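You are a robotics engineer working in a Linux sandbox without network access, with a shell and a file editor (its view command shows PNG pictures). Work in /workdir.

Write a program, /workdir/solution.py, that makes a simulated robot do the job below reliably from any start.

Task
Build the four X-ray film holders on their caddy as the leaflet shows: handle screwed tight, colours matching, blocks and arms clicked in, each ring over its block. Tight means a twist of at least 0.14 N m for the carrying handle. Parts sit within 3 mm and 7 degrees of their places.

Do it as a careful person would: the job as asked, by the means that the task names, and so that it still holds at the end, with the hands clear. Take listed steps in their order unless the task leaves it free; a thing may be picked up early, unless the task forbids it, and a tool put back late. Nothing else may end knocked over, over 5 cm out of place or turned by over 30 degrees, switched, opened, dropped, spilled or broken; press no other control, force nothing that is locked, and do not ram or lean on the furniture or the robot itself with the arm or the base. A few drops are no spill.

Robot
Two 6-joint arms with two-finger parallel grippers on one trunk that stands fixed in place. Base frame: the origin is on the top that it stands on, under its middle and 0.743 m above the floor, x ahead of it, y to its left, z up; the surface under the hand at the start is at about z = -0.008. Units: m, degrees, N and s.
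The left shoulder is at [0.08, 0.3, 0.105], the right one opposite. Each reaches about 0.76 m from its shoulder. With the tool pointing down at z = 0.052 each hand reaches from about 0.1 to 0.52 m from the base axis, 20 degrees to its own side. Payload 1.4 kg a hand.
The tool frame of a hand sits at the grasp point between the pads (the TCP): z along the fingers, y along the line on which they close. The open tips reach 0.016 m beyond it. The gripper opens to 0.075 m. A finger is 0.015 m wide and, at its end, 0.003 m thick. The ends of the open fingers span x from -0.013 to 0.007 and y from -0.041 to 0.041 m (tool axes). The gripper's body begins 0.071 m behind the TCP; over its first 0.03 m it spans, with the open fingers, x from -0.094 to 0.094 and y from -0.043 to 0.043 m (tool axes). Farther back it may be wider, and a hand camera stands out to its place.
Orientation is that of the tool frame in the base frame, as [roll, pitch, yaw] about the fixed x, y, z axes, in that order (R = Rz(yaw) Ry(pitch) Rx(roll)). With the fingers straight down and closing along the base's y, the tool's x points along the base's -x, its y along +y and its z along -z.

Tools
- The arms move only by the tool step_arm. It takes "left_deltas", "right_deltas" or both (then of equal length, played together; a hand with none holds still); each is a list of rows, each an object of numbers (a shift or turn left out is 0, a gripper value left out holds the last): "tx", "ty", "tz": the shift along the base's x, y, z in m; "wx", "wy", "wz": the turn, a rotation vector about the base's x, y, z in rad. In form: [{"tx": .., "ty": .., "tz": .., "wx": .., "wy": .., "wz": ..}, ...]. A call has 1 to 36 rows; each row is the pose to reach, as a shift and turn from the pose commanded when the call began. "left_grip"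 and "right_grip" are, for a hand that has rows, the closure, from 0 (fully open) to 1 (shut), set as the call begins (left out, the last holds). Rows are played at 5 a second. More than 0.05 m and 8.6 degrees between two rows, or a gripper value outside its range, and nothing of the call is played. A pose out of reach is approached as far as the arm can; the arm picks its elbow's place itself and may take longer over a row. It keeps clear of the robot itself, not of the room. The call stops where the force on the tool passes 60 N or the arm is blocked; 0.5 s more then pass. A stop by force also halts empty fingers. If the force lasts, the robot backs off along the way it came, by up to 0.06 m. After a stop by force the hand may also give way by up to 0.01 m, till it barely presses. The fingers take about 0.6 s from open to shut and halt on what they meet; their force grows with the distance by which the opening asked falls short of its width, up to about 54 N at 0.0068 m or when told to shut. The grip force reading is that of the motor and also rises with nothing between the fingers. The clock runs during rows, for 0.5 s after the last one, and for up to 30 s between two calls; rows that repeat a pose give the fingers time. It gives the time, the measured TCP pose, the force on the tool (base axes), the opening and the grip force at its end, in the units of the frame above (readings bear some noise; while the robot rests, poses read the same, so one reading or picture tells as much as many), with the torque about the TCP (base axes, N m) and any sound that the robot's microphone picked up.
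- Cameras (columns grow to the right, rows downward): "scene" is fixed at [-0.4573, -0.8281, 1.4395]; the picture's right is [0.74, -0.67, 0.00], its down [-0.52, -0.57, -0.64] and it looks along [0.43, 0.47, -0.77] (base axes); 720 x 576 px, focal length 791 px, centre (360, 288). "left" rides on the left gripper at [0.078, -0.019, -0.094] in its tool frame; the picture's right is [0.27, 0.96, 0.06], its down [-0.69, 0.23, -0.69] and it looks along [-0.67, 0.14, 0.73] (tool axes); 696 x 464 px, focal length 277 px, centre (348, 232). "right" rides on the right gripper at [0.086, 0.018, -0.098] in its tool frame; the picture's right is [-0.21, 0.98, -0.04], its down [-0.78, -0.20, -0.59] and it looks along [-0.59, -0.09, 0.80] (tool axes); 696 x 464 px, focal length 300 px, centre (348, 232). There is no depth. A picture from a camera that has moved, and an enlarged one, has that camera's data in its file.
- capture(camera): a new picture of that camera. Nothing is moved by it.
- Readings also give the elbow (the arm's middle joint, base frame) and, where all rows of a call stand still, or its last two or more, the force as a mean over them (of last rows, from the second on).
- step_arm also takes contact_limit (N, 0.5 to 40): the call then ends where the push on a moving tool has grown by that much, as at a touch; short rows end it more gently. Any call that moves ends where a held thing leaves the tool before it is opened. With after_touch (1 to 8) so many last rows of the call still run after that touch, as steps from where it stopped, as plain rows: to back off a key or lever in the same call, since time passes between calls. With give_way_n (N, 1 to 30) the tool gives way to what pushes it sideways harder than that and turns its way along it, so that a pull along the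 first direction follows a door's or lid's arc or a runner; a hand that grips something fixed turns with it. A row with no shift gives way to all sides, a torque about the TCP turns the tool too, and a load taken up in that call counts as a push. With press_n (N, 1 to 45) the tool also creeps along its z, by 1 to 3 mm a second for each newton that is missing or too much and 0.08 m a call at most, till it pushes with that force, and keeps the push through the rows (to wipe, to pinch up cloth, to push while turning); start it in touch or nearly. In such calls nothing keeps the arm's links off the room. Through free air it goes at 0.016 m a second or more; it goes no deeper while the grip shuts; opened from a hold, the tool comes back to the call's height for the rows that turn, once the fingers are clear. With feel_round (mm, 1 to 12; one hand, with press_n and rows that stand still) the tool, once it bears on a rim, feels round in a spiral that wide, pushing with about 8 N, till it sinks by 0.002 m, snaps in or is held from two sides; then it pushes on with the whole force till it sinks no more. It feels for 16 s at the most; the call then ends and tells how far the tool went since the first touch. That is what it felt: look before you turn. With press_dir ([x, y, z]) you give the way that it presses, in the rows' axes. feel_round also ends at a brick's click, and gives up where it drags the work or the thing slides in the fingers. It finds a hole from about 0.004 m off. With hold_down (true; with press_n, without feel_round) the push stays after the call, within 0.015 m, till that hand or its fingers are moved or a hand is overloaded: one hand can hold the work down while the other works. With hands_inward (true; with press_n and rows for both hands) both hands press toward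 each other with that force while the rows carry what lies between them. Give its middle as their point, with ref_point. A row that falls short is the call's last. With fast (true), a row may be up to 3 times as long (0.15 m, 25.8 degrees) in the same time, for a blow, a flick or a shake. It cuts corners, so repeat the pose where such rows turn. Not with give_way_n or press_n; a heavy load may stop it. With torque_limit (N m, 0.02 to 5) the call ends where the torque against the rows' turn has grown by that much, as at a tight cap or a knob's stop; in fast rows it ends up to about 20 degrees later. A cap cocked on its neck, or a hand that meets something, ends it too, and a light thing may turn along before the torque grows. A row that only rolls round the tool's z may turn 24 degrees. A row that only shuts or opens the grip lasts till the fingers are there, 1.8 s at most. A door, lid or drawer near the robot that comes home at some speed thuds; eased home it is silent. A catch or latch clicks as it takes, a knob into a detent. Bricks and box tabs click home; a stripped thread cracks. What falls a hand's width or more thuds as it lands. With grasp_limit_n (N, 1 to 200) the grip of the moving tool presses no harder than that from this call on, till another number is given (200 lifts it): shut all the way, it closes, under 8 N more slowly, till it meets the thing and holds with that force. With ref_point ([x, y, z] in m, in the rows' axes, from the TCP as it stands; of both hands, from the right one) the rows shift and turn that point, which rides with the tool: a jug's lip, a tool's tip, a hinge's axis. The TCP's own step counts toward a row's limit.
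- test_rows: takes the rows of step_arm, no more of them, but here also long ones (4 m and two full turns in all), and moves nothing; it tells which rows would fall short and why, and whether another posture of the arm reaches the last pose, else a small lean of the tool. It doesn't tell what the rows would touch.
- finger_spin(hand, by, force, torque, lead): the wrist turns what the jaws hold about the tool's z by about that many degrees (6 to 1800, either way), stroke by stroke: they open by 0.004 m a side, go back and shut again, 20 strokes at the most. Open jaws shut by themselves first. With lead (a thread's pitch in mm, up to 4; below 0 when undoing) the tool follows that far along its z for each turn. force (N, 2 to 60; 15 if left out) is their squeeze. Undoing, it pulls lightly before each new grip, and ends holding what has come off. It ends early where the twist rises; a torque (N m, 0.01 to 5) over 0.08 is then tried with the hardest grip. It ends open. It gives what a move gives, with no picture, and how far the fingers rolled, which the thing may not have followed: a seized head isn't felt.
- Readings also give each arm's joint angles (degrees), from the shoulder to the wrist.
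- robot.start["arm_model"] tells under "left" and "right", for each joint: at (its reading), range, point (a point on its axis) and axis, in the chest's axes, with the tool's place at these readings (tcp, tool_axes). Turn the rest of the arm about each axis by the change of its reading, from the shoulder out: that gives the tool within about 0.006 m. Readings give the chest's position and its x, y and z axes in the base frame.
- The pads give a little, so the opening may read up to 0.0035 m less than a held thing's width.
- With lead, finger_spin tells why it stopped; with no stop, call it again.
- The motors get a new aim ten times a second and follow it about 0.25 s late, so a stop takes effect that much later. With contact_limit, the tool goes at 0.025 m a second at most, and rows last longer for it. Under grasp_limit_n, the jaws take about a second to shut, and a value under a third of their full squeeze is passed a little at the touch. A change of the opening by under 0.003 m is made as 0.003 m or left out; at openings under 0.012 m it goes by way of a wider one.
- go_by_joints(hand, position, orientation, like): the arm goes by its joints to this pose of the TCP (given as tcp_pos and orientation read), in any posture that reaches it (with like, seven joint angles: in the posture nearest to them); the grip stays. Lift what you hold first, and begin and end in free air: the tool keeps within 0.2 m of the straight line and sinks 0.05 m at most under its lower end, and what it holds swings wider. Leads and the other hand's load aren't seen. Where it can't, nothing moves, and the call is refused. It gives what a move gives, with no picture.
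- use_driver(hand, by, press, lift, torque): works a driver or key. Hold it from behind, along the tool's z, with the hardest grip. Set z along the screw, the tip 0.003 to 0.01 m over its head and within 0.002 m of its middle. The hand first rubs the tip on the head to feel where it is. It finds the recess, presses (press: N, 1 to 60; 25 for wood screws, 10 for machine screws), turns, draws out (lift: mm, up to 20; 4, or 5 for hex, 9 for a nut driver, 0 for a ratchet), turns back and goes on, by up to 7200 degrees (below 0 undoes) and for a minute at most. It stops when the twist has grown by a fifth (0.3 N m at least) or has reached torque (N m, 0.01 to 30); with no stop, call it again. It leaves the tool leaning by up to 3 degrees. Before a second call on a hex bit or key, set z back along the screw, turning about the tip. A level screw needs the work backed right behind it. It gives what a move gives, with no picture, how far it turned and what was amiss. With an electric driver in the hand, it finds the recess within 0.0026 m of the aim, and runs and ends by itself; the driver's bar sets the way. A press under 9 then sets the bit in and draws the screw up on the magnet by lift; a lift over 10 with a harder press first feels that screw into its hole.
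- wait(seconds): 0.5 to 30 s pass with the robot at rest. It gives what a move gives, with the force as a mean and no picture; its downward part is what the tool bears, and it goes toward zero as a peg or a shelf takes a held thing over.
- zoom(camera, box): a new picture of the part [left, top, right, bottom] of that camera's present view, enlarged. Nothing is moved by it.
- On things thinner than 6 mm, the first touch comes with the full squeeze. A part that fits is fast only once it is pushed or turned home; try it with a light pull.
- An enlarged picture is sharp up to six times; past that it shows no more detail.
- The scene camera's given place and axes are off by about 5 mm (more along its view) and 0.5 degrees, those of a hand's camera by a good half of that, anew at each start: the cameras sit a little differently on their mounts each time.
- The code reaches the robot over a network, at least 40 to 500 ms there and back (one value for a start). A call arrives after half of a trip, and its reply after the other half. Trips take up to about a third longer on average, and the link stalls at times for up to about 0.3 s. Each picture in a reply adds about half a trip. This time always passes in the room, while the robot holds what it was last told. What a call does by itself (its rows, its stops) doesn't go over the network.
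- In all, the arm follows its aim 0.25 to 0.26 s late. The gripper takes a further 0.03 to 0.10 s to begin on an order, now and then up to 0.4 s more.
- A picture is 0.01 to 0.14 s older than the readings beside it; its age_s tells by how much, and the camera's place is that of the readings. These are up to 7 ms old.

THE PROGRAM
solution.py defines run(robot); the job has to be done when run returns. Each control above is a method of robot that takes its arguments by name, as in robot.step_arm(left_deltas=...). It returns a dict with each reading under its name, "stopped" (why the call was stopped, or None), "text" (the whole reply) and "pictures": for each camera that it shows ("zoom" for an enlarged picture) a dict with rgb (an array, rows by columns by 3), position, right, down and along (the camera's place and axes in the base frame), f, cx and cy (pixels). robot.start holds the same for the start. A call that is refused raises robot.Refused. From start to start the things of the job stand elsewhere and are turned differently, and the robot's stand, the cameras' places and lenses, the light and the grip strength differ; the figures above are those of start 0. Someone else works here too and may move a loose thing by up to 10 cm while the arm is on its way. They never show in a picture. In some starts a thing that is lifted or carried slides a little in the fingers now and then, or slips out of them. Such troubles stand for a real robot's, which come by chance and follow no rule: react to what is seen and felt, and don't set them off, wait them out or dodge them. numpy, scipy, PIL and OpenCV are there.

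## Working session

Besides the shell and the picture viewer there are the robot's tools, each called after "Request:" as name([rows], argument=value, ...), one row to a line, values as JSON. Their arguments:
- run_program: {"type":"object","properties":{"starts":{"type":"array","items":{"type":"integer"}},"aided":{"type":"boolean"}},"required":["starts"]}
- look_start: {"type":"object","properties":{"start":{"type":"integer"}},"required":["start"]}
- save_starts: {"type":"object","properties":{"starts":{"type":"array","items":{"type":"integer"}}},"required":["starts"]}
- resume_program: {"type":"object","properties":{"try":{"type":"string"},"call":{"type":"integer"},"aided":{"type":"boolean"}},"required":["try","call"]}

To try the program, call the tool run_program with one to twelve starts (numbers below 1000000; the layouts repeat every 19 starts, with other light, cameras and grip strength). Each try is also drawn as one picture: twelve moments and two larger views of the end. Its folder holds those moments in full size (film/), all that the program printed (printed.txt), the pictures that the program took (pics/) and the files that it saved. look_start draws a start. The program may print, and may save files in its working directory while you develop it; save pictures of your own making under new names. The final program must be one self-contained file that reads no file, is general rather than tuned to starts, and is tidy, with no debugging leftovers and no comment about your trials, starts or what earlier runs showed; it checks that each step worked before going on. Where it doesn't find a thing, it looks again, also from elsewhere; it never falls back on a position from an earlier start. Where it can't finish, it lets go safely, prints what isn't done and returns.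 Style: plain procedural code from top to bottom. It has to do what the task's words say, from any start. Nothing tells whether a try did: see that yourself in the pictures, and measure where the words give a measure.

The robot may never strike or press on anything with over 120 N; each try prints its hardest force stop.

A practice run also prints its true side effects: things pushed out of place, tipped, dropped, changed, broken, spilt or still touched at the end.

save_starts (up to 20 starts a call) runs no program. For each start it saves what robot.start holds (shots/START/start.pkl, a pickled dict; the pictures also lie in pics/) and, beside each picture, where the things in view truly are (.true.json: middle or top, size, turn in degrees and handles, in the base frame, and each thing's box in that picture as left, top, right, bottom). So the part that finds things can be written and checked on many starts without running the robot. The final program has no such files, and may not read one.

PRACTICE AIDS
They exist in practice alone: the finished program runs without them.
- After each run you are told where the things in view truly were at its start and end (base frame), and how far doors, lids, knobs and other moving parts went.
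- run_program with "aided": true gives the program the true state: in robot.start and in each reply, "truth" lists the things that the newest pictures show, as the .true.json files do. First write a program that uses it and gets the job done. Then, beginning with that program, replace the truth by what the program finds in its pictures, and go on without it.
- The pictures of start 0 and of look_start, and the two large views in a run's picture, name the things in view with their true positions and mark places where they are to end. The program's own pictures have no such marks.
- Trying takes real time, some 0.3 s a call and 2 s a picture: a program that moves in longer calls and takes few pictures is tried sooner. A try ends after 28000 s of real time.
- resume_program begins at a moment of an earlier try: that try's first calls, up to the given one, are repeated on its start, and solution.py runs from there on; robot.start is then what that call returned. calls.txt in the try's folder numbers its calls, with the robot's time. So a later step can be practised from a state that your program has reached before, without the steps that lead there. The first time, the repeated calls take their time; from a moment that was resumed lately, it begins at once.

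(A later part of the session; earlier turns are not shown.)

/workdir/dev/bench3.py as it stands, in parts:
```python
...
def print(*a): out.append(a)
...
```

```bash
cd /workdir/dev && cat src/85_touch.py src/88_check.py src/90_steps.py src/92_screw.py
```

```text
# ---------------------------------------------------------------- fine moves

RUN_UP = 18 * MM
EASING = (0.6, 1, 1, 0.7, 0.45, 0.3, 0.2, 0.1, 0)
SIDE_STEP = np.array([1.1, 0, 0, 0, 1.7, 1.7]) * DEG
DEAD_BAND = np.array([0.42, 0.2, 0.65, 0.55, 0.5, 0.35]) * DEG
STIFFNESS = np.array([80, 80, 80, 10, 10, 10])       # N m per radian


def reach(hand, T):
    q, room = postures(hand, T)
    if room.min() < -2 * DEG:
        raise Setback("the %s arm can't reach that far" % hand)
    return q


def run_up(hand, goal):
    """A joint step up and aside from a posture, to the side with the most room."""
    J = jacobian(hand, goal)
    steps = SIDE_STEP * np.array(list(itertools.product((1, -1), [0], [0], [0], (1, -1), (1, -1))))
    sway = norm(steps @ J[:3].T)
    steps = steps + np.linalg.solve(J, [0, 0, RUN_UP, 0, 0, 0])
    gaps = clearance(hand, goal + steps, tool_balls(hand, S[hand]["opening"]), in_the_way(hand))
    fits = joint_room(hand, goal + steps - S[hand]["offsets"]) > 0
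    return steps[np.argmax(np.minimum(gaps, 8 * MM) - 0.3 * sway + fits)]


def line_up(hand, T, point, tolerance, bias=None):
    """Comes down to a pose, with friction holding each joint on a known side, until a point of the tool is over its place."""
    goal = reach(hand, T)
    step = run_up(hand, goal)
    bias = np.zeros(6) if bias is None else bias
    for attempt in range(5):
        aim = goal + bias - DEAD_BAND * np.clip(step / DEG, -1, 1)
        play_in_air(hand, paced(hand, [aim + step], 0.012)[:-1] + [aim + share * step for share in EASING[1:]])
        miss = place(tool_pose(hand), point) - place(T, point)
        print("   line", miss * 1000, (aim - S[hand]["q"]) / DEG, step / DEG)
        bias += (goal - S[hand]["q"]) / (1.4 + 0.5 * attempt)
        if norm(miss[:2]) < tolerance * (1 + attempt / 4):
            break


def shift(hand, vector, step=3 * MM):
    """Moves the command along a straight line."""
    shares = np.linspace(0, 1, int(norm(vector) / step) + 2)[1:]
    shares = np.r_[shares[:-1], 1 - shares[0] / 2, 1]
    if not play(hand, reach(hand, pose(np.outer(shares, vector)) @ forward(hand, commanded(hand)))):
        raise Setback("the %s arm did not get where it was sent" % hand)


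def set_jaws(hand, opening, **options):
    return play(hand, [commanded(hand)] * 2, opening, **options)


def strain(hand, q, force, point):
    """How far the command has to lie from a posture for a point of the tool to push down with a force."""
    T = forward(hand, q)
    wrench = np.r_[-force * Z, np.cross(place(T, point) - T[:3, 3], -force * Z)]
    return jacobian(hand, q).T @ wrench / STIFFNESS


def push(hand, force, point, rows=6):
    """Pushes straight down on what the tool rests on."""
    aim = S[hand]["q"] + strain(hand, S[hand]["q"], force, point)
    return play(hand, list(np.linspace(commanded(hand), aim, rows + 1)[1:]) + [aim])


def press_home(hand, point, forces=(12, 22, 30, 37, 43, 48)):
    """Pushes harder and harder until a click is heard."""
    start = S[hand]["q"]
    for force in forces:
        if S["clicked"] or norm((tool_pose(hand) - forward(hand, start))[:3, 3]) > 22 * MM or not push(hand, force, point):
            break
        print("   push", force, offset(tool_pose(hand), forward(hand, start)) * U6, S["reply"][hand + "_wrist_force"])
    play(hand, np.linspace(commanded(hand), start, 6)[1:])


# ---------------------------------------------------------------- close looks

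def lose(part):
    part.update(T=None, last=part["T"])


def look_again(hand, part, usually_shown=0.55):
    """The pose of a loose part, from a close look at where it was."""
    lose(part)
    was, body = part["last"], part["body"]
    close = photograph(hand, place(was, body["points"]), 14 * MM)
    views = [(close, screens_for(hand))]
    T, score, _ = best_fit(views, body, [was], 6 * MM, usually_shown=usually_shown)
    if score < 0.85:
        T, score, _ = best_fit(views, body, [T, *poses_to_try(close, part, was)], 7 * MM, usually_shown=usually_shown)
    if score < 0.55:
        raise Setback("the %s is not where it was" % part["name"])
    part["T"] = settled(part, T)
    return T


def mounted_parts():
    return [t for t in S["things"].values() if t.get("mounted")]


def work_body():
    """The caddy with all that is mounted on it, as one body."""
    names = [part["name"] for part in mounted_parts()]
    if S.get("work", {}).get("names") != names:
        solids = [(tone, place(seat_on_caddy(part["kind"], part["colour"]), points))
                  for part in mounted_parts() if part["kind"] != "ring" for tone, points in part["solids"]]
        S["work"] = dict(shape(caddy_solids() + solids, S["scale"]), names=names)
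    return S["work"]


def find_work(hand, pictures):
    """Corrects the place of the caddy, and of all on it, to what the hand's camera sees from here."""
    caddy, body = S["things"]["caddy"], work_body()
    screens = screens_for(hand, ["caddy"] + body["names"])
    views = [(picture, screens) for picture in pictures]
    height = S["things"]["board"]["T"][2, 3] + CADDY_THICK * S["scale"] * MM
    level = pose([*caddy["T"][:2, 3], height]) @ turn(Z, np.arctan2(caddy["T"][1, 0], caddy["T"][0, 0]))
    T, share, _ = fit(views, body, level, 3 * MM, [2 * MM, 2 * MM, 0.5 * MM, 0.1 * DEG, 0.1 * DEG, DEG])
    print("   work", offset(T, level) * U6, "%.2f" % share)
    caddy["lost"] = share < 0.6
    if caddy["lost"]:
        raise Setback("the caddy is not where it was")
    caddy["T"] = T
    for part in mounted_parts():
        part["T"] = seat_of(part)


def search_work():
    """Looks for the caddy from well above."""
    caddy, body, views = S["things"]["caddy"], work_body(), []
    own = ["caddy"] + body["names"]
    keep_above(0.16)
    try:
        for hand in sorted(HANDS, key=lambda h: -effort(S[h]["q"], resting_posture(h))) * 2:
            if go_and_see(hand, caddy["T"][None, :3, 3], (0.28, 0.38), (45, 90), views, own):
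                wide = photograph(hand)
                views.append((wide, screens_for(hand, own)))
                tries = [caddy["T"]] + [search_caddy(wide, caddy["T"], 0.11, swing * DEG) for swing in (30, 180)]
                T, share, _ = max((fit(views[-1:], body, T, 8 * MM, [0.03] * 3 + [0.2] * 3) for T in tries), key=lambda f: f[1])
                if share > 0.65:
                    caddy["T"] = T
                    return find_work(hand, [photograph(hand, place(T, body["points"]), 5 * MM)])
    finally:
        keep_above(None)
    raise Setback("the caddy was not found")


def find_stand(hand, pictures, name):
    stand = S["things"][name]
    screens = screens_for(hand, [name])
    views, doubt = [(picture, screens) for picture in pictures], [2.5 * MM, 2.5 * MM, 1.5 * MM, 0.1 * DEG, 0.1 * DEG, 0.3 * DEG]
    T, share, _ = max((fit(views, stand["body"], stand["T"], reach * MM, doubt) for reach in (3, 5, 8)), key=lambda f: f[1])
    print("   stand", offset(T, stand["T"]) * U6, "%.2f" % share)
    return (T if share > 0.5 else stand["T"]) @ stand["quarter"]


def centred(in_hand):
    """A held ring turned about its axis, which its outline hardly tells, until its collar lies midway between the fingers."""
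    if abs(in_hand[1, 1]) < 0.9 or norm(in_hand[:3, 3]) > 25 * MM:
        return in_hand
    radius = (POST_OUT + CRANK) * S["scale"] * MM
    aside = in_hand[1, 3] - np.clip(in_hand[1, 3], -0.4 * MM, 0.4 * MM)
    return in_hand @ pose(-radius * X) @ turn(Z, -aside / radius / in_hand[1, 1]) @ pose(radius * X)


def find_in_hand(hand, part, picture):
    """Corrects how a part lies in the fingers, between which it may have slid and turned. Tells whether it was seen."""
    T, body = held_pose(hand), part["body"]
    views = [(picture, screens_for(hand, [part["name"]]))]
    sunk = inv(tool_pose(hand)) @ raised(T, -np.arange(0, 18, 3.5) * MM)
    starts = tool_pose(hand) @ sunk
    for swing in (6 * DEG, 20 * DEG, 0):
        T, score, _ = best_fit(views, body, starts, 5 * MM, [4 * MM] * 3 + [5 * DEG] * 3, 0.5)
        share = likeness(views, body, T, 0.25)
        if share > 0.88:
            break
        slides = DICE.normal(size=(80, 6)) * [3 * MM, 0, 3 * MM, 0, swing, 0]
        starts = [T, *(tool_pose(hand) @ nudged(pose(), slides) @ sunk[DICE.integers(4, size=80)])]
    print("   hand", offset(inv(tool_pose(hand)) @ T, part["in_hand"]) * U6, "%.2f %.2f" % (score, share), round(swing / DEG))
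    if share > 0.5:
        in_hand = inv(tool_pose(hand)) @ T
        part["in_hand"] = centred(in_hand) if part["kind"] == "ring" else in_hand
    return share > 0.5


def take_aim(hand, part, stand, part_too=True):
    """The pose that a held part has to reach, from pictures that show both it and its seat or stand."""
    seat = S["things"][stand]["T"] if stand else seat_of(part)
    points = np.r_[place(tool_pose(hand) @ part["in_hand"], part["body"]["points"]), [seat[:3, 3]]]
    pictures = [photograph(hand, points, 14 * MM), photograph(hand)]
    if part_too and not find_in_hand(hand, part, pictures[0]):
        raise Setback("the %s is not seen in the fingers" % part["name"])
    if stand:
        seat = find_stand(hand, pictures, stand)
        overlay(pictures[0], [(part["body"], tool_pose(hand) @ part["in_hand"]), (S["things"][stand]["body"], seat @ inv(S["things"][stand]["quarter"]))], screens_for(hand, list(S["things"])), part["name"])
        return seat
    find_work(hand, pictures)
    overlay(pictures[0], [(part["body"], tool_pose(hand) @ part["in_hand"]), (work_body(), S["things"]["caddy"]["T"])], screens_for(hand, list(S["things"])), part["name"])
    return seat_of(part)


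# ---------------------------------------------------------------- handling the parts

def held_pose(hand):
    return tool_pose(hand) @ S[hand]["held"]["in_hand"]


def check_grip(hand):
    part = S[hand]["held"]
    if not -4.5 * MM < S[hand]["opening"] - part["width"] < 2.5 * MM:
        raise Setback("the %s is not in the fingers as it should be" % part["name"])


def check_room(hand, T, opening, part):
    if clearance(hand, reach(hand, T)[None], tool_balls(hand, opening), in_the_way(hand, [part["name"]]))[0] < -1.5 * MM:
        raise Setback("there is no room for the hand at the %s" % part["name"])


def take_hold(hand, part, grasp, width):
    take_turn(hand)
    planned = part["T"] @ grasp
    backs, ups = np.array([(25, 20), (15, 24), (30, 10), (0, 24), (20, 45), (10, 65)]).T * MM
    q, room = postures(hand, pose(np.outer(ups, way_out(planned))) @ planned @ pose(np.outer(backs, -Z)))
    gaps = clearance(hand, np.nan_to_num(q), tool_balls(hand, width + 2 * SPARE), in_the_way(hand))
    travel(hand, q[np.argmax(np.minimum(gaps, TRAVEL_GAP) + (room > DEG))], width + 2 * SPARE)
    seen = look_again(hand, part)
    T = seen @ grasp
    print("   seen", offset(T, planned) * U6, 'open %.1f %.1f' % (S[hand]["opening"] * 1000, (width + 2 * SPARE) * 1000))
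    if norm(offset(part["T"] @ grasp, planned) * [1, 1, 1, 0.05, 0.05, 0.05]) > 9 * MM:
        part["failures"] = []
        raise Setback("the %s lies otherwise than it did" % part["name"])
    check_room(hand, part["T"] @ grasp, width + 2 * SPARE, part)
    out = way_out(T)
    line_up(hand, pose(14 * MM * out) @ T, 8 * MM * Z, 1.2 * MM)
    for share in (0.6, 1, 1, 1):
        left = (tool_pose(hand) - T)[:3, 3] @ out
        if left < -3 * MM or left > 0.7 * MM and (left > 4 * MM or S["reply"][hand + "_wrist_force"][2] < 6):
            shift(hand, -share * left * out)
            print("   down", offset(tool_pose(hand), T) * U6)
    set_jaws(hand, 0, grasp_limit_n=200)
    print("   shut", offset(tool_pose(hand), T) * U6, 'open %.1f %.1f' % (S[hand]["opening"] * 1000, width * 1000))
    slide = offset(inv(tool_pose(hand)) @ T, pose()) * [1, 0, 1, 0, 1, 0]
    part.update(T=None, width=width, in_hand=nudged(pose(), slide) @ inv(grasp))
    S[hand]["held"] = part
    check_grip(hand)


def carry_over(hand, T, height):
    """Carries the held part to a height above a pose."""
    travel(hand, reach(hand, raised(T, height) @ inv(S[hand]["held"]["in_hand"])))
    check_grip(hand)


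def let_go(hand, rise):
    """Opens the fingers a little and lifts them clear."""
    part = S[hand]["held"]
    play(hand, [S[hand]["q"]] * 2)
    part["T"], S[hand]["held"] = held_pose(hand), None
    set_jaws(hand, part["width"] + 2 * SPARE)
    back_off(hand, moving_balls(hand), rise)


def put_down(hand, part, release, rest):
    carry_over(hand, release, HOVER)
    find_in_hand(hand, part, photograph(hand, place(held_pose(hand), part["body"]["points"]), 14 * MM))
    line_up(hand, raised(release, 6 * MM) @ inv(part["in_hand"]), 8 * MM * Z, 3 * MM)
    shift(hand, (release[2, 3] - held_pose(hand)[2, 3]) * Z)
    print("   put", offset(held_pose(hand), release) * U6)
    let_go(hand, HOVER)
    part["T"] = rest


def sweep(part):
    """Pushes a part along the floor with the shut fingers."""
    hand, T, way = plan_sweep(part)
    print("  sweep", hand, T[:3, 3] * 1000, way * 1000, T[:3, 2])
    take_turn(hand)
    travel(hand, reach(hand, raised(T, 1.5 * HOVER)), SHUT)
    line_up(hand, raised(T, 14 * MM), 8 * MM * Z, 2 * MM)
    part.update(T=None, last=pose(0.7 * way) @ part["T"])
    for vector in ((T - tool_pose(hand))[2, 3] * Z, way, -0.1 * way):
        shift(hand, vector, 4 * MM)
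    back_off(hand, moving_balls(hand), 2 * HOVER)


def height_over(hand, seat):
    nose = nose_of(S[hand]["held"])
    return place(held_pose(hand), nose)[2] - place(seat, nose)[2]


def insert(hand, part, stand=""):
    """Lowers a held part into its seat or into a stand. Returns the pose at which it is home."""
    entry, nose, bias = entry_of(part), nose_of(part), np.zeros(6)
    seat = S["things"][stand]["T"] @ S["things"][stand]["quarter"] if stand else seat_of(part)
    for aside in np.array([(0, 0, 0), (0, 0, 0), (1.5, 0, 0), (-1.5, 0, 0), (0, 1.5, 0), (0, -1.5, 0)]) * MM:
        carry_over(hand, seat, entry + HOVER)
        seat = take_aim(hand, part, stand)
        check_room(hand, seat @ inv(part["in_hand"]), part["width"] + 2 * SPARE, part)
        for _ in range(3):
            over = pose(aside + (entry + 4 * MM) * Z) @ seat
            line_up(hand, over @ inv(part["in_hand"]), place(part["in_hand"], nose), 0.6 * MM, bias)
            # This low, the handle's foot mirrors the caddy and a block merges with its pocket.
            seat = take_aim(hand, part, stand, part["kind"] in ("arm", "ring"))
            miss = place(held_pose(hand), nose) - place(seat, nose) - aside
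            print("   miss", miss * 1000, offset(held_pose(hand), seat)[3:] / DEG)
            if norm(miss[:2]) < 0.9 * MM:
                break
        shift(hand, -(miss[2] - entry + min(entry, 12 * MM) + 3 * MM) * Z, 2 * MM)
        print("   in", offset(held_pose(hand), seat) * U6, S["reply"][hand + "_wrist_force"])
        if height_over(hand, seat) < entry - min(0.42 * entry, 7 * MM):
            return seat
        shift(hand, (entry + HOVER - place(forward(hand, commanded(hand)) @ part["in_hand"] - seat, nose)[2]) * Z, 5 * MM)
    raise Setback("the %s did not go in" % part["name"])


def lower_home(hand, seat):
    """Slides a part that has entered its seat on down, with a light push at the end."""
    if S[hand]["held"]["kind"] == "ring":
        # In a light grip the ring can tilt to suit its rod.
        set_jaws(hand, 0, grasp_limit_n=16)
    for _ in range(3):
        if height_over(hand, seat) > 1.5 * MM and S["reply"][hand + "_wrist_force"][2] < 12:
            shift(hand, -(height_over(hand, seat) + 2 * MM) * Z)
            print("   low", offset(held_pose(hand), seat) * U6, S["reply"][hand + "_wrist_force"])
    if height_over(hand, seat) > 7 * MM:
        raise Setback("the %s did not go all the way in" % S[hand]["held"]["name"])


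def press_with_tips(part):
    """Presses a block or an arm home with the shut fingers."""
    hand, pressing, edge = plan_press(part)
    take_turn(hand)
    travel(hand, reach(hand, raised(part["T"] @ pressing, HOVER)), SHUT)
    find_work(hand, [photograph(hand)])
    line_up(hand, raised(seat_of(part) @ pressing, 8 * MM), edge, 1.2 * MM)
    shift(hand, -12 * MM * Z, 2 * MM)
    print("   tips", offset(tool_pose(hand), seat_of(part) @ pressing) * U6, S["reply"][hand + "_wrist_force"])
    press_home(hand, edge)
    back_off(hand, moving_balls(hand), HOVER)


# ---------------------------------------------------------------- screwing

STROKE_STEP = 7.5 * DEG
KNOB_SPARE = 8 * MM
TIGHT = 0.14         # N m
SCREW_PUSH = 5       # N


def round_stud(T, angles):
    stud = pose(S["things"]["caddy"]["T"][:3, 3])
    return stud @ turn(Z, angles) @ inv(stud) @ T


def free_arc(hand, T, step, count=32):
    """The postures through which the open hand can swing round the stud from a pose, in so many steps at most."""
    q, room = postures(hand, round_stud(T, step * np.arange(count + 1)))
    balls = tool_balls(hand, S[hand]["held"]["width"] + 2 * KNOB_SPARE)
    gaps = clearance(hand, np.nan_to_num(q), balls, in_the_way(hand, ["handle"]))
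    return q[:1 + ((room > 3 * DEG) & (gaps > 6 * MM))[1:].cumprod().sum()]


def led(hand, q, force):
    """Commands that take the arm along postures against its friction while it pushes down."""
    leads = DEAD_BAND * np.clip(np.diff(q, axis=0) / (0.3 * DEG), -1, 1)
    return [posture + lead + strain(hand, posture, force, np.zeros(3)) for posture, lead in zip(q[1:], leads)]


def creep(hand, opening, count, limit=np.inf):
    """Turns on in small steps, until the twist passes the limit. Returns the twists that were read."""
    twists = []
    set_jaws(hand, opening, grasp_limit_n=200)
    for aim in led(hand, free_arc(hand, tool_pose(hand), -2 * DEG, count), 0 if opening else SCREW_PUSH):
        if max(twists, default=0) > limit or not play(hand, [aim] * 3):
            break
        twists.append(S["reply"][hand + "_torque"][2])
    print("   twist", twists, limit)
    return np.array(twists)


def is_tight(hand, wide):
    """Tells whether the handle withstands well over the twist asked for, beyond the friction of the empty wrist."""
    play(hand, [S[hand]["q"]] * 2)
    friction = creep(hand, wide, 3).max(initial=0.15)
    twists = creep(hand, 0, 16, friction + 1.8 * TIGHT) - friction
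    return (twists > 1.8 * TIGHT).any() or (twists > 1.1 * TIGHT).sum() > 5


def screw_tight(hand, part):
    """Turns the handle on stroke by stroke, until it is tight."""
    T, wide, turned = tool_pose(hand), part["width"] + 2 * KNOB_SPARE, 0.0
    for _ in range(36):
        set_jaws(hand, 0, grasp_limit_n=36)
        check_grip(hand)
        q = free_arc(hand, T, -STROKE_STEP)
        ran_free = len(q) < 2 or play(hand, led(hand, q, SCREW_PUSH), torque_limit=1.2 * TIGHT)
        print("   stroke", effort(q, S[hand]["q"]).argmin(), len(q) - 1, round(turned / DEG), S["reply"][hand + "_torque"][2], S["reply"][hand + "_wrist_force"], S[hand]["opening"])
        S["tight"] = (not ran_free or S["reply"][hand + "_torque"][2] > 1.4 * TIGHT) and is_tight(hand, wide)
        if S["tight"]:
            print("   tight", round(turned / DEG), S["reply"][hand + "_torque"][2])
            return
        steps = effort(q, S[hand]["q"]).argmin()
        turned += steps * STROKE_STEP
        if turned > 2600 * DEG:
            break
        play(hand, [S[hand]["q"]] * 2, wide)
        T = pose(place(on_caddy(0, 0, KNOB), 1.5 * MM * Z), forward(hand, q[steps])[:3, :3]) @ pose(-KNOB_PINCH * MM)
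        q = free_arc(hand, T, STROKE_STEP)
        play(hand, [q[0], *led(hand, q, 0)])
        T = forward(hand, q[-1])
        if abs(T[2, 3] - tool_pose(hand)[2, 3]) > 2 * MM:
            shift(hand, (T[2, 3] - tool_pose(hand)[2, 3]) * Z)
    raise Setback("the handle did not get tight")
```

```bash
cd /workdir/dev && cat fin mk d_full.py d_drop.py; ./lg 032_start55 | cut -c1-200 | head -90
```

```text
#!/usr/bin/env python3
# builds the final file (debug lines stripped) -> argv[1] (default /workdir/solution.py)
import glob,re,sys,ast,builtins
s=''.join(open(f).read().rstrip('\n')+'\n\n\n' for f in sorted(glob.glob('/workdir/dev/src/*.py'))).rstrip('\n')+'\n'
s=''.join(l for l in s.splitlines(True) if not re.match(r'\s*(print\("  |overlay\(|checkpoint\(|S\["dev"\])',l))
s=s.replace('print("SETBACK", setback)','print("Trying again because", setback)')
t=ast.parse(s)
for w in ('U6','gdesc','overlay','checkpoint','"dev"','open('): assert w not in s,w
loads={n.id for n in ast.walk(t) if isinstance(n,ast.Name) and isinstance(n.ctx,ast.Load)}
top={n.name for n in t.body if isinstance(n,(ast.FunctionDef,ast.ClassDef))}|{x.id for n in t.body if isinstance(n,ast.Assign) for g in n.targets for x in ast.walk(g) if isinstance(x,ast.Name)}|{(a.asname or a.name) for n in t.body if isinstance(n,(ast.Import,ast.ImportFrom)) for a in n.names}
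print('unused globals',top-loads-{'run'})
for f in t.body:
    if isinstance(f,ast.FunctionDef):
        st={n.id for n in ast.walk(f) if isinstance(n,ast.Name) and isinstance(n.ctx,ast.Store)}|{a.arg for a in ast.walk(f) if isinstance(a,ast.arg)}|{g.name for g in ast.walk(f) if isinstance(g,(ast.FunctionDef,ast.ExceptHandler)) and g is not f and g.name}
        ld={n.id for n in ast.walk(f) if isinstance(n,ast.Name) and isinstance(n.ctx,ast.Load)}
        if st-ld-{'_'}: print('unused in',f.name,st-ld-{'_'})
        if ld-st-top-set(dir(builtins)): print('UNDEFINED in',f.name,ld-st-top-set(dir(builtins)))
open(sys.argv[1] if len(sys.argv)>1 else '/workdir/solution.py','w').write(s);print(len(s.splitlines()),'lines, longest',max(map(len,s.splitlines())))
#!/bin/sh
cd /workdir/dev; if [ -n "$1" ]; then cat src/*.py d_common.py $1 d_tail.py > ../solution.py; else cat src/*.py > ../solution.py; fi; python3 -m py_compile ../solution.py
def main(robot):
    _real_run(Counted(robot))
_real_run=run
_ts=take_stock
def take_stock():
    _ts();checkpoint('stock');print('missing',[p['name'] for p in missing_parts()])
_fh=free_hands;_sb=[]
def free_hands():
    _sb.append((S['reply']['clock'],len(mounted_parts())))
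    same=[t for t,n in _sb if n==_sb[-1][1]]
    if len(same)>7 or same[-1]-same[0]>450: raise RuntimeError('dev stop')
    _fh()
def main(robot):
    _real_run(Counted(robot))
_real_run=run
_ts=take_stock
def take_stock():
    _ts();checkpoint('stock');print('missing',[p['name'] for p in missing_parts()])
_fh=free_hands;_sb=[]
def free_hands():
    _sb.append((S['reply']['clock'],len(mounted_parts())))
    same=[t for t,n in _sb if n==_sb[-1][1]]
    if len(same)>9 or same[-1]-same[0]>600: raise RuntimeError('dev stop')
    _fh()
_pia=play_in_air;_drops=[];_rng=[]
def play_in_air(hand,path,opening=None):
    part=S[hand]['held']
    if part and len(path)>7 and sys._getframe(1).f_code.co_name=='travel' and part['name'] not in _drops:
        if not _rng: _rng.append(np.random.default_rng(int(abs(S['things']['caddy']['T'][1,3])*1e6)))
        if _rng[0].random()<{'handle':.6,'block':.25,'arm':.15,'ring':.4}[part['kind']]:
            _drops.append(part['name']);k=int(_rng[0].integers(len(path)//3,len(path)))
            play(hand,path[:k]);play(hand,list(path[k:k+2]),part['width']+14*MM);set_jaws(hand,part['width']+14*MM);set_jaws(hand,0)
            print('   !! DROP',part['name'],held_pose(hand)[:3,3]*1000);raise Setback('forced')
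    return _pia(hand,path,opening)
 6 4 sync left
 9 6 sync right
 127 73 missing []
 127 73 handle
 127 73 plan left w28 lean +15>+15 SEAT [0.0 0.8|0.0 0.8]
 158 87 !! DROP handle [320.53 165.8 51.21]
 158 87 SETBACK forced
 158 88 !! {'stopped': 'stopped in row 5 (left hand): the held thing left the tool; the commanded pose is now the measure
 158 88 !! {'stopped in row 5 (left hand)': 'the held thing left the tool; the commanded pose is now the measured one'}
 160 89 sync left
 164 90 the handle is not in the fingers as it should be
 209 109 sync right
 283 135 sweep left [398.76 221.82 29.63] [ 22. -82.1 0. ] [-0.03 0.03 -1. ]
 377 172 sweep left [424.78 199.23 18.64] [ -0. -85. 0.] [ 0.08 -0.01 -1. ]
 459 206 sweep left [441.34 154.16 18.14] [ -0. -85. 0.] [ 0.19 -0.25 -0.95]
 521 231 sweep left [455.37 34.8 19.58] [ 0. 85. 0.] [ 0.06 0.1 -0.99]
 587 257 sweep left [444.93 133.59 18.37] [ -0. -85. 0.] [-0.05 -0.03 -1. ]
 664 285 sweep left [453.95 15.23 16.79] [ 0. 85. 0.] [ 0.05 -0.13 -0.99]
 733 313 sweep left [453.91 44.8 17.19] [ 0. 85. 0.] [-0. -0. -1.]
 800 340 sweep left [450.25 88.39 19.05] [ 0. 85. 0.] [ 0.07 -0.03 -1. ]
 860 365 sweep left [448.32 201.05 18.69] [ -0. -85. 0.] [ 0.17 -0.06 -0.98]
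 927 392 sweep left [465.48 93.27 17.02] [-22. 82.1 0. ] [ 0.37 0.08 -0.92]
 991 417 sweep left [450.65 129.53 17.34] [ 0. 85. 0.] [ 0.14 0.18 -0.97]
1164 477 sweep left [449.68 162.12 20.06] [ 0. 85. 0.] [ 0.2 -0.13 -0.97]
1257 515 sweep left [450.94 197.25 17.97] [ 0. 85. 0.] [ 0.1 -0.12 -0.99]
1324 540 sweep left [450.13 314.56 17.65] [ -0. -85. 0.] [ 0.08 -0.11 -0.99]
1456 591 sweep left [471.98 200.49 19.1 ] [-22. 82.1 0. ] [ 0.15 0.28 -0.95]
1524 619 sweep left [451.49 237.3 16.63] [ 0. 85. 0.] [ 0.12 -0.02 -0.99]
1588 644 sweep left [452.53 253.32 17.59] [ 0. 85. 0.] [ 0.01 0.02 -1. ]
1609 650 Gave up because the handle could not be fitted
1609 650 Not fitted: handle, green block, red block, yellow block, blue block, yellow arm, blue arm, green arm, red arm, yellow ring, blue ring, green ring, red ring
```

```bash
cd /workdir/dev && cat src/40_room.py src/50_motion.py src/60_look.py
```

```text
# ---------------------------------------------------------------- the room

FAR = 30 * MM           # gaps are not told apart beyond this
TRAVEL_GAP = 10 * MM


def add_thing(name, body, T, **facts):
    S["things"][name] = dict(name=name, body=body, T=T, **facts)
    return S["things"][name]


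def arm_bulk(hand, q=None):
    frames = link_frames(hand, S[hand]["q"] if q is None else q)
    return [(body, frames[k]) for k, body in LINK_BULK.items()]


def standing(skip=()):
    """Body and pose of everything whose place is known."""
    return [(t["body"], t["T"]) for t in S["things"].values() if t["T"] is not None and t["name"] not in skip]


def gaps_to(obstacles, centres, radii):
    """The least gap between each set of balls and the obstacles."""
    least = np.full(len(centres), FAR)
    flat, radii = centres.reshape(-1, 3), np.broadcast_to(radii, centres.shape[:2]).ravel()
    order = np.argsort(flat[:, 2] - radii)
    flat, radii, owner = flat[order], radii[order], order // centres.shape[1]
    bottoms = flat[:, 2] - radii
    for body, T in obstacles:
        count = np.searchsorted(bottoms, place(T, body["points"])[:, 2].max() + FAR)
        apart = flat[:count] - place(T, body["middle"])
        near = np.flatnonzero(np.einsum("nc,nc->n", apart, apart) < (body["radius"] + radii[:count] + FAR) ** 2)
        if len(near):
            local = place(inv(T), flat[near]).astype(np.float32)
            gap = np.full(len(near), np.inf)
            for low, high in zip(body["low"].astype(np.float32), body["high"].astype(np.float32)):
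                out = np.maximum(low - local, local - high)
                beyond = np.maximum(out, 0)
                deepest = np.maximum(np.maximum(out[:, 0], out[:, 1]), out[:, 2])
                gap = np.minimum(gap, np.sqrt(np.einsum("nc,nc->n", beyond, beyond)) + np.minimum(deepest, 0))
            np.minimum.at(least, owner[near], gap - radii[near])
    return least


def tool_balls(hand, opening, load=None):
    """The hand's balls, the larger the farther they lie from the fingertips, and those of a load (body, pose)."""
    balls = hand_balls(hand, opening)
    balls[:, 3] += 0.03 * norm(balls[:, :3] - 0.01 * Z)
    if load is not None:
        carried = body_balls(load[0])
        balls = np.r_[balls, np.c_[place(load[1], carried[:, :3]), carried[:, 3] + 5 * MM]]
    return balls


def clearance(hand, q, balls, obstacles):
    """For each posture, the least gap between the arm and the obstacles or its own upper arm."""
    if len(q) > 500:
        return np.concatenate([clearance(hand, q[i:i + 500], balls, obstacles) for i in range(0, len(q), 500)])
    frames = link_frames(hand, q)
    parts = [(k, b + [0, 0, 0, 8 * MM]) for k, b in LINK_BALLS.items()] + [(6, balls)]
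    centres = np.concatenate([place(frames[k], b[:, :3]) for k, b in parts], 1)
    gaps = gaps_to(obstacles, centres, np.concatenate([b[:, 3] for _, b in parts]))
    by_arm = place(inv(frames[1]) @ frames[6], balls[:, :3])
    by_arm[..., 2] -= np.clip(by_arm[..., 2], 0, UPPER_ARM)
    return np.minimum(gaps, (norm(by_arm) - balls[:, 3]).min(-1, initial=1) - 0.039)


def postures(hand, T):
    """Joint angles for tool poses, and how much room each leaves to the joints' ends and to a straight elbow."""
    q = inverse(hand, T)
    return q, joint_room(hand, q - S[hand]["offsets"])


def effort(a, b):
    """About the seconds that a move between two postures takes."""
    return norm((a - b) * [2.2, 2.0, 1.6, 1.4, 1.4, 1.3])


def floor_under(points, skip=()):
    """The height of the table, the board or the caddy under each point."""
    height = np.full(len(points), -1.0)
    for name in {"table", "board", "caddy"} - set(skip):
        body, T = S["things"][name]["body"], S["things"][name]["T"]
        local = place(inv(T), points)[:, :2]
        over = ((local > body["low"][0, :2]) & (local < body["high"][0, :2])).all(1)
        height = np.where(over, np.maximum(height, T[2, 3]), height)
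    return height


def route(hand, goal, balls, obstacles):
    """Postures to pass on a clear way to the goal, or None."""
    start = S[hand]["q"]
    ends = np.minimum(clearance(hand, np.array([start, goal]), balls, obstacles) - 1.5 * MM, TRAVEL_GAP)

    def clear(a, b):
        a, b = np.broadcast_arrays(np.atleast_2d(a), np.atleast_2d(b))
        good = np.ones(len(a), bool)
        for spacing in (0.5, 0.07):
            legs = [np.linspace(a[i], b[i], int(effort(a[i], b[i]) / spacing) + 3)[1:-1] for i in np.flatnonzero(good)]
            if legs:
                q, leg = np.concatenate(legs), np.repeat(np.flatnonzero(good), [len(l) for l in legs])
                need = np.minimum(ends[0] + 0.02 * effort(q, start), ends[1] + 0.02 * effort(q, goal))
                good[leg[clearance(hand, q, balls, obstacles) < np.minimum(need, TRAVEL_GAP + 4 * MM)]] = False
        return good

    if clear(start, goal)[0]:
        return [goal]
    trees = [[[start]], [[goal]]]
    for spread in (0.15, 0.3, 0.15, 0.5, 0.3, 0.7):
        for tree, other in (trees, trees[::-1]):
            stems = [tree[i] for i in DICE.integers(len(tree), size=60)]
            roots = np.array([stem[-1] for stem in stems])
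            lifted = inverse(hand, raised(forward(hand, roots), DICE.uniform(0.01, 0.1, 60)))
            lifted = np.where(np.isnan(lifted).any(1, keepdims=True), roots - [0, 0.1, 0.1, 0.15, 0, 0], lifted)
            pull = DICE.uniform(-0.5, 0.8, (60, 1)).clip(0) * (other[0][0] - roots)
            tips = lifted + pull + spread * DICE.uniform(0, 1, (60, 1)) * DICE.normal([0, -0.5, -0.5, -0.5, 0, 0], 1, (60, 6))
            usable = np.flatnonzero(joint_room(hand, tips - S[hand]["offsets"]) > 0)[:30]
            tree += [stems[i] + [tips[i]] for i in usable[clear(roots[usable], tips[usable])]]
        ways = [a + b[::-1] for a in trees[0] for b in trees[1]]
        joints = [(a[-1], b[-1]) for a in trees[0] for b in trees[1]]
        lengths = np.array([effort(np.array(w[1:]), np.array(w[:-1])).sum() + 0.2 * len(w) for w in ways])
        order = np.argsort(lengths * DICE.uniform(1, 1 + spread, len(ways)))
        for batch in (order[:12], order[12:60]):
            if len(batch):
                open_ways = batch[clear(*np.array([joints[i] for i in batch]).swapaxes(0, 1))]
                if len(open_ways):
                    return ways[min(open_ways, key=lambda i: lengths[i])][1:]
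    return None


# ---------------------------------------------------------------- moving

SHUT, FULL_OPENING = 0.1 * MM, 75 * MM


def listen(reply):
    S["clicked"] |= any(word in (reply.get("heard") or "") for word in ("snap", "click"))
    return reply


def read_arms(reply):
    S["reply"] = listen(reply)
    for hand in HANDS:
        arm = S[hand]
        arm["motors"] = read_joints(hand, reply)
        arm["q"] = arm["motors"] + slip(hand, arm["motors"]) - BACKLASH * arm["heading"]
        arm["opening"] = reply[hand + "_opening"]


def tool_pose(hand):
    return forward(hand, S[hand]["q"])


def hold_still(hand):
    """Sets the command to where the arm is. Rows count from the command, so it has to be known."""
    arm, reply = S[hand], S["reply"]
    arm["command"] = arm["motors"]
    try:
        read_arms(S["robot"].go_by_joints(hand=hand, position=reply[hand + "_tcp_pos"],
                                          orientation=reply[hand + "_orientation"], like=reply[hand + "_joint angles"]))
        arm["adrift"] = bool(S["reply"]["stopped"])
    except S["robot"].Refused:
        arm["adrift"] = True


def play(hand, path, opening=None, **options):
    """Plays postures as rows. Tells whether they were played to their end."""
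    arm = S[hand]
    path = np.array(path)
    path = np.r_[[arm["command"]], np.clip(path - slip(hand, path - slip(hand, path)), *arm["ends"])]
    moves = offset(pose_as_read(hand, path[1:]), pose_as_read(hand, path[:-1]))
    splits = np.maximum(norm(moves[:, :3]) / 0.045, norm(moves[:, 3:]) / (8.2 * DEG)).astype(int)
    path = np.concatenate([np.linspace(a, b, n + 2 + (n > 1))[1:] for a, b, n in zip(path, path[1:], splits)])
    if opening is not None:
        options[hand + "_grip"] = float(np.clip(1 - opening / FULL_OPENING, 0, 1))
    for first in range(0, len(path), 36):
        piece = path[first:first + 36]
        rows = offset(pose_as_read(hand, piece), pose_as_read(hand, arm["command"]))
        for step in np.diff(np.r_[[arm["command"]], piece], axis=0):
            arm["heading"] = np.clip(arm["heading"] + step / (0.5 * DEG), -1, 1)
        options[hand + "_deltas"] = [dict(zip(("tx", "ty", "tz", "wx", "wy", "wz"), row)) for row in rows.tolist()]
        try:
            read_arms(S["robot"].step_arm(**options))
        except S["robot"].Refused as refusal:
            print("Refused:", refusal)
            return False
        arm["command"] = piece[-1]
        if S["reply"]["stopped"] or re.search(r"out of reach.*\b%d \(row" % len(piece), S["reply"]["text"]):
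            S[OTHER[hand]].update(command=S[OTHER[hand]]["motors"], adrift=True)
            hold_still(hand)
            return False
    return True


def commanded(hand):
    return S[hand]["command"] + slip(hand, S[hand]["command"])


def paced(hand, corners, step):
    """Postures along a way from the commanded one, slowing toward each corner."""
    path, a = [], commanded(hand)
    for b in corners:
        fine = np.linspace(a, b, 41)
        T = forward(hand, fine)
        moves = offset(T[1:], T[:-1])
        load = np.maximum(norm(moves[:, :3]) / step, norm(moves[:, 3:]) / (8 * DEG))
        load = np.r_[0, np.cumsum(np.maximum(load, np.abs(b - a).max() / 40 / (10 * DEG)))]
        marks = np.linspace(0, load[-1], int(load[-1]) + 2)[1:]
        marks = np.r_[0.4 * marks[0], marks[:-1], marks[-1] - 0.3 * marks[0], marks[-1]]
        path += [a + (b - a) * share for share in np.interp(marks, load, np.linspace(0, 1, 41))]
        a = b
    return path


def play_in_air(hand, path, opening=None):
    """Plays postures on which the arm is to touch nothing, so that the joints keep close behind their commands."""
    played = play(hand, path, opening)
    behind = (S[hand]["command"] - S[hand]["motors"]) / DEG
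    if S[hand]["adrift"] or np.abs(behind).max() > 4 or behind[1] + behind[2] > 3.4:
        played &= S[hand]["adrift"]
        hold_still(hand)
    if not played:
        raise Setback("the %s arm did not get where it was sent" % hand)


def moving_balls(hand, opening=None):
    held = S[hand]["held"]
    return tool_balls(hand, S[hand]["opening"] if opening is None else opening, held and (held["body"], held["in_hand"]))


def in_the_way(hand, skip=(), other_posture=None):
    return standing(skip) + arm_bulk(OTHER[hand], other_posture)


def way_out(T):
    """The direction in which the fingers leave a grasp: upward, along the pads."""
    return unit(Z - T[..., :3, 1] * T[..., 2:3, 1] * 0.999)


def back_off(hand, balls, least=0.0):
    """Lifts a hand, as far as it can, by the least height or until the balls on it have room. Tells whether they have."""
    T, heights = tool_pose(hand), np.arange(0, least + 5 * MM if least else 0.105, 6 * MM)
    q, room = postures(hand, pose(np.outer(heights, Z if S[hand]["held"] else way_out(T))) @ T)
    passing, gaps = (clearance(hand, np.nan_to_num(q), b, in_the_way(hand)) for b in (moving_balls(hand), balls))
    open_way = ((room > -DEG) & (passing > min(passing[0] - 3 * MM, 0))).cumprod()
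    best = np.argmax(open_way + (heights if least else np.minimum(gaps, TRAVEL_GAP) - 0.03 * heights))
    if best:
        play(hand, q[:best + 1])
    return gaps[best] > 3 * MM


def travel(hand, goal, opening=None):
    """Goes to a posture through free air, and sets the fingers on the way."""
    openings = [None] if opening is None else np.linspace(S[hand]["opening"], opening, 3)
    balls = np.concatenate([moving_balls(hand, between) for between in openings])
    cramped = not back_off(hand, balls) and opening is not None
    corners = None if cramped else route(hand, goal, balls, in_the_way(hand))
    if corners is None and effort(goal, resting_posture(hand)) > 0:
        park(hand)
        corners = route(hand, goal, balls, in_the_way(hand))
    if corners is None:
        raise Setback("no clear way for the %s arm" % hand)
    play_in_air(hand, paced(hand, corners, 0.035), opening)


def resting_posture(hand):
    return np.array([0.3 * np.sign(S[hand]["base"][1, 3]), -0.15, -0.15, 1.1, 0, 0])


def park(hand):
    if effort(S[hand]["q"], resting_posture(hand)) > 0.4:
        travel(hand, resting_posture(hand))


# ---------------------------------------------------------------- looking

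def camera_pose(shot):
    axes = np.array([shot["right"], shot["down"], shot["along"]]).T
    return pose(shot["position"], Rotation.from_matrix(axes).as_matrix())


def lens(hand, q=None):
    """The hand camera's wide view, without a picture."""
    return dict(S[hand]["lens"], camera=forward(hand, S[hand]["q"] if q is None else q) @ S[hand]["mount"])


def photograph(hand, points=None, margin=0.0):
    """A picture from a hand camera, enlarged round the points if some are given."""
    view, enlargement = lens(hand), 1
    if points is not None:
        pixels, depth = project(view, points)
        rim = margin * view["f"] / np.median(depth)
        low, high = np.clip([pixels.min(0) - rim, pixels.max(0) + rim], 0, view["size"])
        enlargement = min((view["size"] / (high - low + 1)).min(), 6)
    if enlargement < 1.15:
        return prepared(listen(S["robot"].capture(camera=hand))["pictures"][hand], view["camera"])
    span = view["size"] / enlargement
    corner = np.clip((low + high - span) / 2, 0, view["size"] - span)
    frame = [int(round(v)) for v in np.r_[corner, corner + span]]
    return prepared(listen(S["robot"].zoom(camera=hand, box=frame))["pictures"]["zoom"], view["camera"])


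def screens_standing(skip=()):
    return [(body, T, 1.5 * MM) for body, T in standing(tuple(skip) + ("table", "board", "unknown", "leaflet"))]


def screens_for(hand, skip=(), q=None):
    """Everything that may hide a thing from a hand's camera."""
    frames = link_frames(hand, S[hand]["q"] if q is None else q)
    screens = screens_standing(skip)
    screens += [(body, T, 0.0) for body, T in arm_bulk(OTHER[hand]) + [(LINK_BULK[1], frames[1])]]
    screens.append((shape(finger_solids(S[hand]["opening"] / MM), 1.0, 1.0), frames[6], 1.2 * MM))
    held = S[hand]["held"]
    if held and held["name"] not in skip:
        screens.append((held["body"], frames[6] @ held["in_hand"], 1.0 * MM))
    return screens


def viewpoints(hand, target, distances, slopes, count=4000):
    """Reachable postures whose camera has the target in the free half of its picture."""
    view = dict(S[hand]["lens"], camera=pose())
    rays = sight_line(view, DICE.uniform([0.35, 0.18], [0.65, 0.32], (count, 2)) * view["size"])
    aim = Rotation.from_rotvec(unit(np.cross(rays, Z)) * np.arccos(rays[:, 2:])).as_matrix()
    heading, roll = DICE.uniform(-np.pi, np.pi, (2, count))
    cameras = (pose(target) @ turn(Z, heading) @ turn(Y, (90 + DICE.uniform(*slopes, count)) * DEG)
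               @ turn(Z, roll) @ pose(-DICE.uniform(*distances, (count, 1)) * Z, aim))
    q, room = postures(hand, cameras @ inv(S[hand]["mount"]))
    return q[room > 3 * DEG]


def take_turn(hand):
    park(OTHER[hand])


def go_to_first(hand, candidates):
    """Goes to the first of the postures that has room round it and a way to it."""
    roomy = candidates[clearance(hand, candidates, moving_balls(hand), in_the_way(hand)) > TRAVEL_GAP]
    for q in roomy[:4]:
        try:
            travel(hand, q)
            return True
        except Setback as setback:
            print(setback)
    return False


def go_and_see(hand, points, distances, slopes, views=(), skip=()):
    """Goes to the handiest place with a free view of the points, from another side than the earlier views."""
    take_turn(hand)
    points = points[::len(points) // 40 + 1]
    target = (points.min(0) + points.max(0)) / 2
    q = viewpoints(hand, target, distances, slopes)
    q = q[clearance(hand, q, moving_balls(hand), in_the_way(hand)) > TRAVEL_GAP][:150]
    eyes, screens = lens(hand, q)["camera"][:, :3, 3], screens_standing(skip)
    cost = effort(q, S[hand]["q"]) + [10 * hidden(eye, points, screens).mean() for eye in eyes]
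    for picture, _ in views:
        cost += 6 * (unit(eyes - target) @ unit(picture["camera"][:3, 3] - target) > 0.85)
    return go_to_first(hand, q[np.argsort(cost)])


def nearer_hand(point):
    return min(HANDS, key=lambda hand: norm(point - S[hand]["base"][:3, 3]))


def colour_mask(picture, colour):
    purity = colour_of(picture["layers"], HUES[colour])[1]
    return (purity > np.clip(np.percentile(purity[::8, ::8], 80) + 0.14, 0.2, 0.34)).astype(np.uint8)


def coloured_points(body, count):
    """Points on a body's coloured solids, and their colours."""
    index = np.flatnonzero(np.isin(body["tones"][body["owner"]], list(HUES)))
    index = np.random.default_rng(0).permutation(index)[:count]
    return body["at"][index], body["tones"][body["owner"][index]]


def distances_from(mask):
    return cv2.distanceTransform(1 - mask, cv2.DIST_L2, 3)


def off_colour(picture, distances, points, colours, T, limit):
    """For each pose, how far the points lie from patches of their colours, on average."""
    pixels, depth = project(picture, place(T, points))
    inside = in_frame(picture, pixels)
    column, row = np.clip(pixels + 0.5, 0, picture["size"] - 1).astype(int).transpose(2, 0, 1)
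    far = np.zeros(depth.shape)
    for colour, image in distances.items():
        far[:, colours == colour] = image[row[:, colours == colour], column[:, colours == colour]]
    return np.where(inside, np.minimum(far * depth / picture["f"], limit), 0.7 * limit).mean(1)


def annealed(cost, T, spread, rounds=8):
    """The pose of least cost near T, by ever narrower random tries."""
    for k in range(rounds):
        tries = np.r_[[T], nudged(T, DICE.normal(size=(400, 6)) * spread * 0.68 ** k)]
        T = tries[cost(tries).argmin()]
    return T


def search_caddy(picture, T, span, swing):
    """The pose within span and swing of T that puts the caddy's pockets on their colours."""
    points, colours = coloured_points(S["things"]["caddy"]["body"], 64)
    distances = {colour: distances_from(colour_mask(picture, colour)) for colour in HUES}
    steps = np.arange(-span, span + MM, 0.012)
    grid = np.array(list(itertools.product(steps, steps, [0], [0], [0], np.arange(-swing, swing + DEG, 10 * DEG))))
    tries = nudged(T, grid)
    T = tries[off_colour(picture, distances, points, colours, tries, 0.025).argmin()]
    return annealed(lambda tries: off_colour(picture, distances, points, colours, tries, 0.012), T,
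                    [0.008, 0.008, 0.01, 0.03, 0.03, 0.06])
```

```bash
cd /workdir && python3 - <<'EOF'
import json,glob,os
for d in sorted(glob.glob('shots/*'),key=lambda s:int(s.split('/')[1]))[:40]:
    seen={}
    for f in glob.glob(d+'/pics/*.true.json'):
        j=json.load(open(f))
        th=j['things'] if isinstance(j,dict) and 'things' in j else j
        for t in (th if isinstance(th,list) else [dict(v,name=k) for k,v in th.items()]):
            seen[t.get('name')]=t
    print(d,[(k,v.get('middle') or v.get('top'),v.get('turn')) for k,v in seen.items() if k and ('caddy' in k or 'handle' in k)])
EOF
ls runs | tail -12; ls runs/032_start55 runs/032_start55/film; cat dev/chk
```

```text
shots/0 [('carrying handle', None, None), ('holder caddy', None, None)]
shots/1 [('carrying handle', None, None), ('holder caddy', None, None)]
shots/2 [('carrying handle', None, None), ('holder caddy', None, None)]
shots/3 [('carrying handle', None, None), ('holder caddy', None, None)]
shots/4 [('carrying handle', None, None), ('holder caddy', None, None)]
shots/6 [('carrying handle', None, None), ('holder caddy', None, None)]
shots/7 [('carrying handle', None, None), ('holder caddy', None, None)]
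shots/8 [('carrying handle', None, None), ('holder caddy', None, None)]
shots/9 [('carrying handle', None, None), ('holder caddy', None, None)]
shots/10 [('carrying handle', None, None), ('holder caddy', None, None)]
shots/11 [('carrying handle', None, None), ('holder caddy', None, None)]
shots/12 [('carrying handle', None, None), ('holder caddy', None, None)]
shots/13 [('carrying handle', None, None), ('holder caddy', None, None)]
shots/14 [('carrying handle', None, None), ('holder caddy', None, None)]
shots/15 [('carrying handle', None, None), ('holder caddy', None, None)]
shots/16 [('carrying handle', None, None), ('holder caddy', None, None)]
shots/17 [('carrying handle', None, None), ('holder caddy', None, None)]
shots/18 [('carrying handle', None, None), ('holder caddy', None, None)]
031_start38
031_start39
031_start41
031_start45
032_start40
032_start42
032_start44
032_start46
032_start48
032_start50
032_start52
032_start55
runs/032_start55:
S_0073_handle.pkl
S_0073_stock.pkl
S_0090_handle.pkl
S_0141_handle.pkl
S_0178_handle.pkl
S_0197_handle.pkl
S_0212_handle.pkl
S_0237_handle.pkl
S_0263_handle.pkl
S_0292_handle.pkl
S_0319_handle.pkl
S_0346_handle.pkl
S_0371_handle.pkl
S_0398_handle.pkl
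S_0423_handle.pkl
S_0483_handle.pkl
S_0504_handle.pkl
S_0521_handle.pkl
S_0546_handle.pkl
S_0597_handle.pkl
S_0625_handle.pkl
calls.txt
cams.pkl
film
film.png
log.txt
ov
pics
printed.txt
rec.pkl
solution.py
texts.txt

runs/032_start55/film:
00_0s.png
01_44s.png
02_107s.png
03_164s.png
04_240s.png
05_343s.png
06_537s.png
07_766s.png
08_947s.png
09_1112s.png
10_1381s.png
11_1612s.png
#!/bin/sh
# short outcome of runs: snaps, mounted, clock
for d in /workdir/runs/$1*; do echo "$(basename $d) snaps $(grep -c "heard.*snap" $d/log.txt) plans $(grep -c ' plan ' $d/log.txt) setbacks $(grep -c SETBACK $d/log.txt) last: $(grep -E '^ *[0-9]+ +[0-9]+ +[0-9]+ (handle|[a-z]+ (block|arm|ring))$' $d/log.txt | tail -n1 | tr -s ' ')"; done
```

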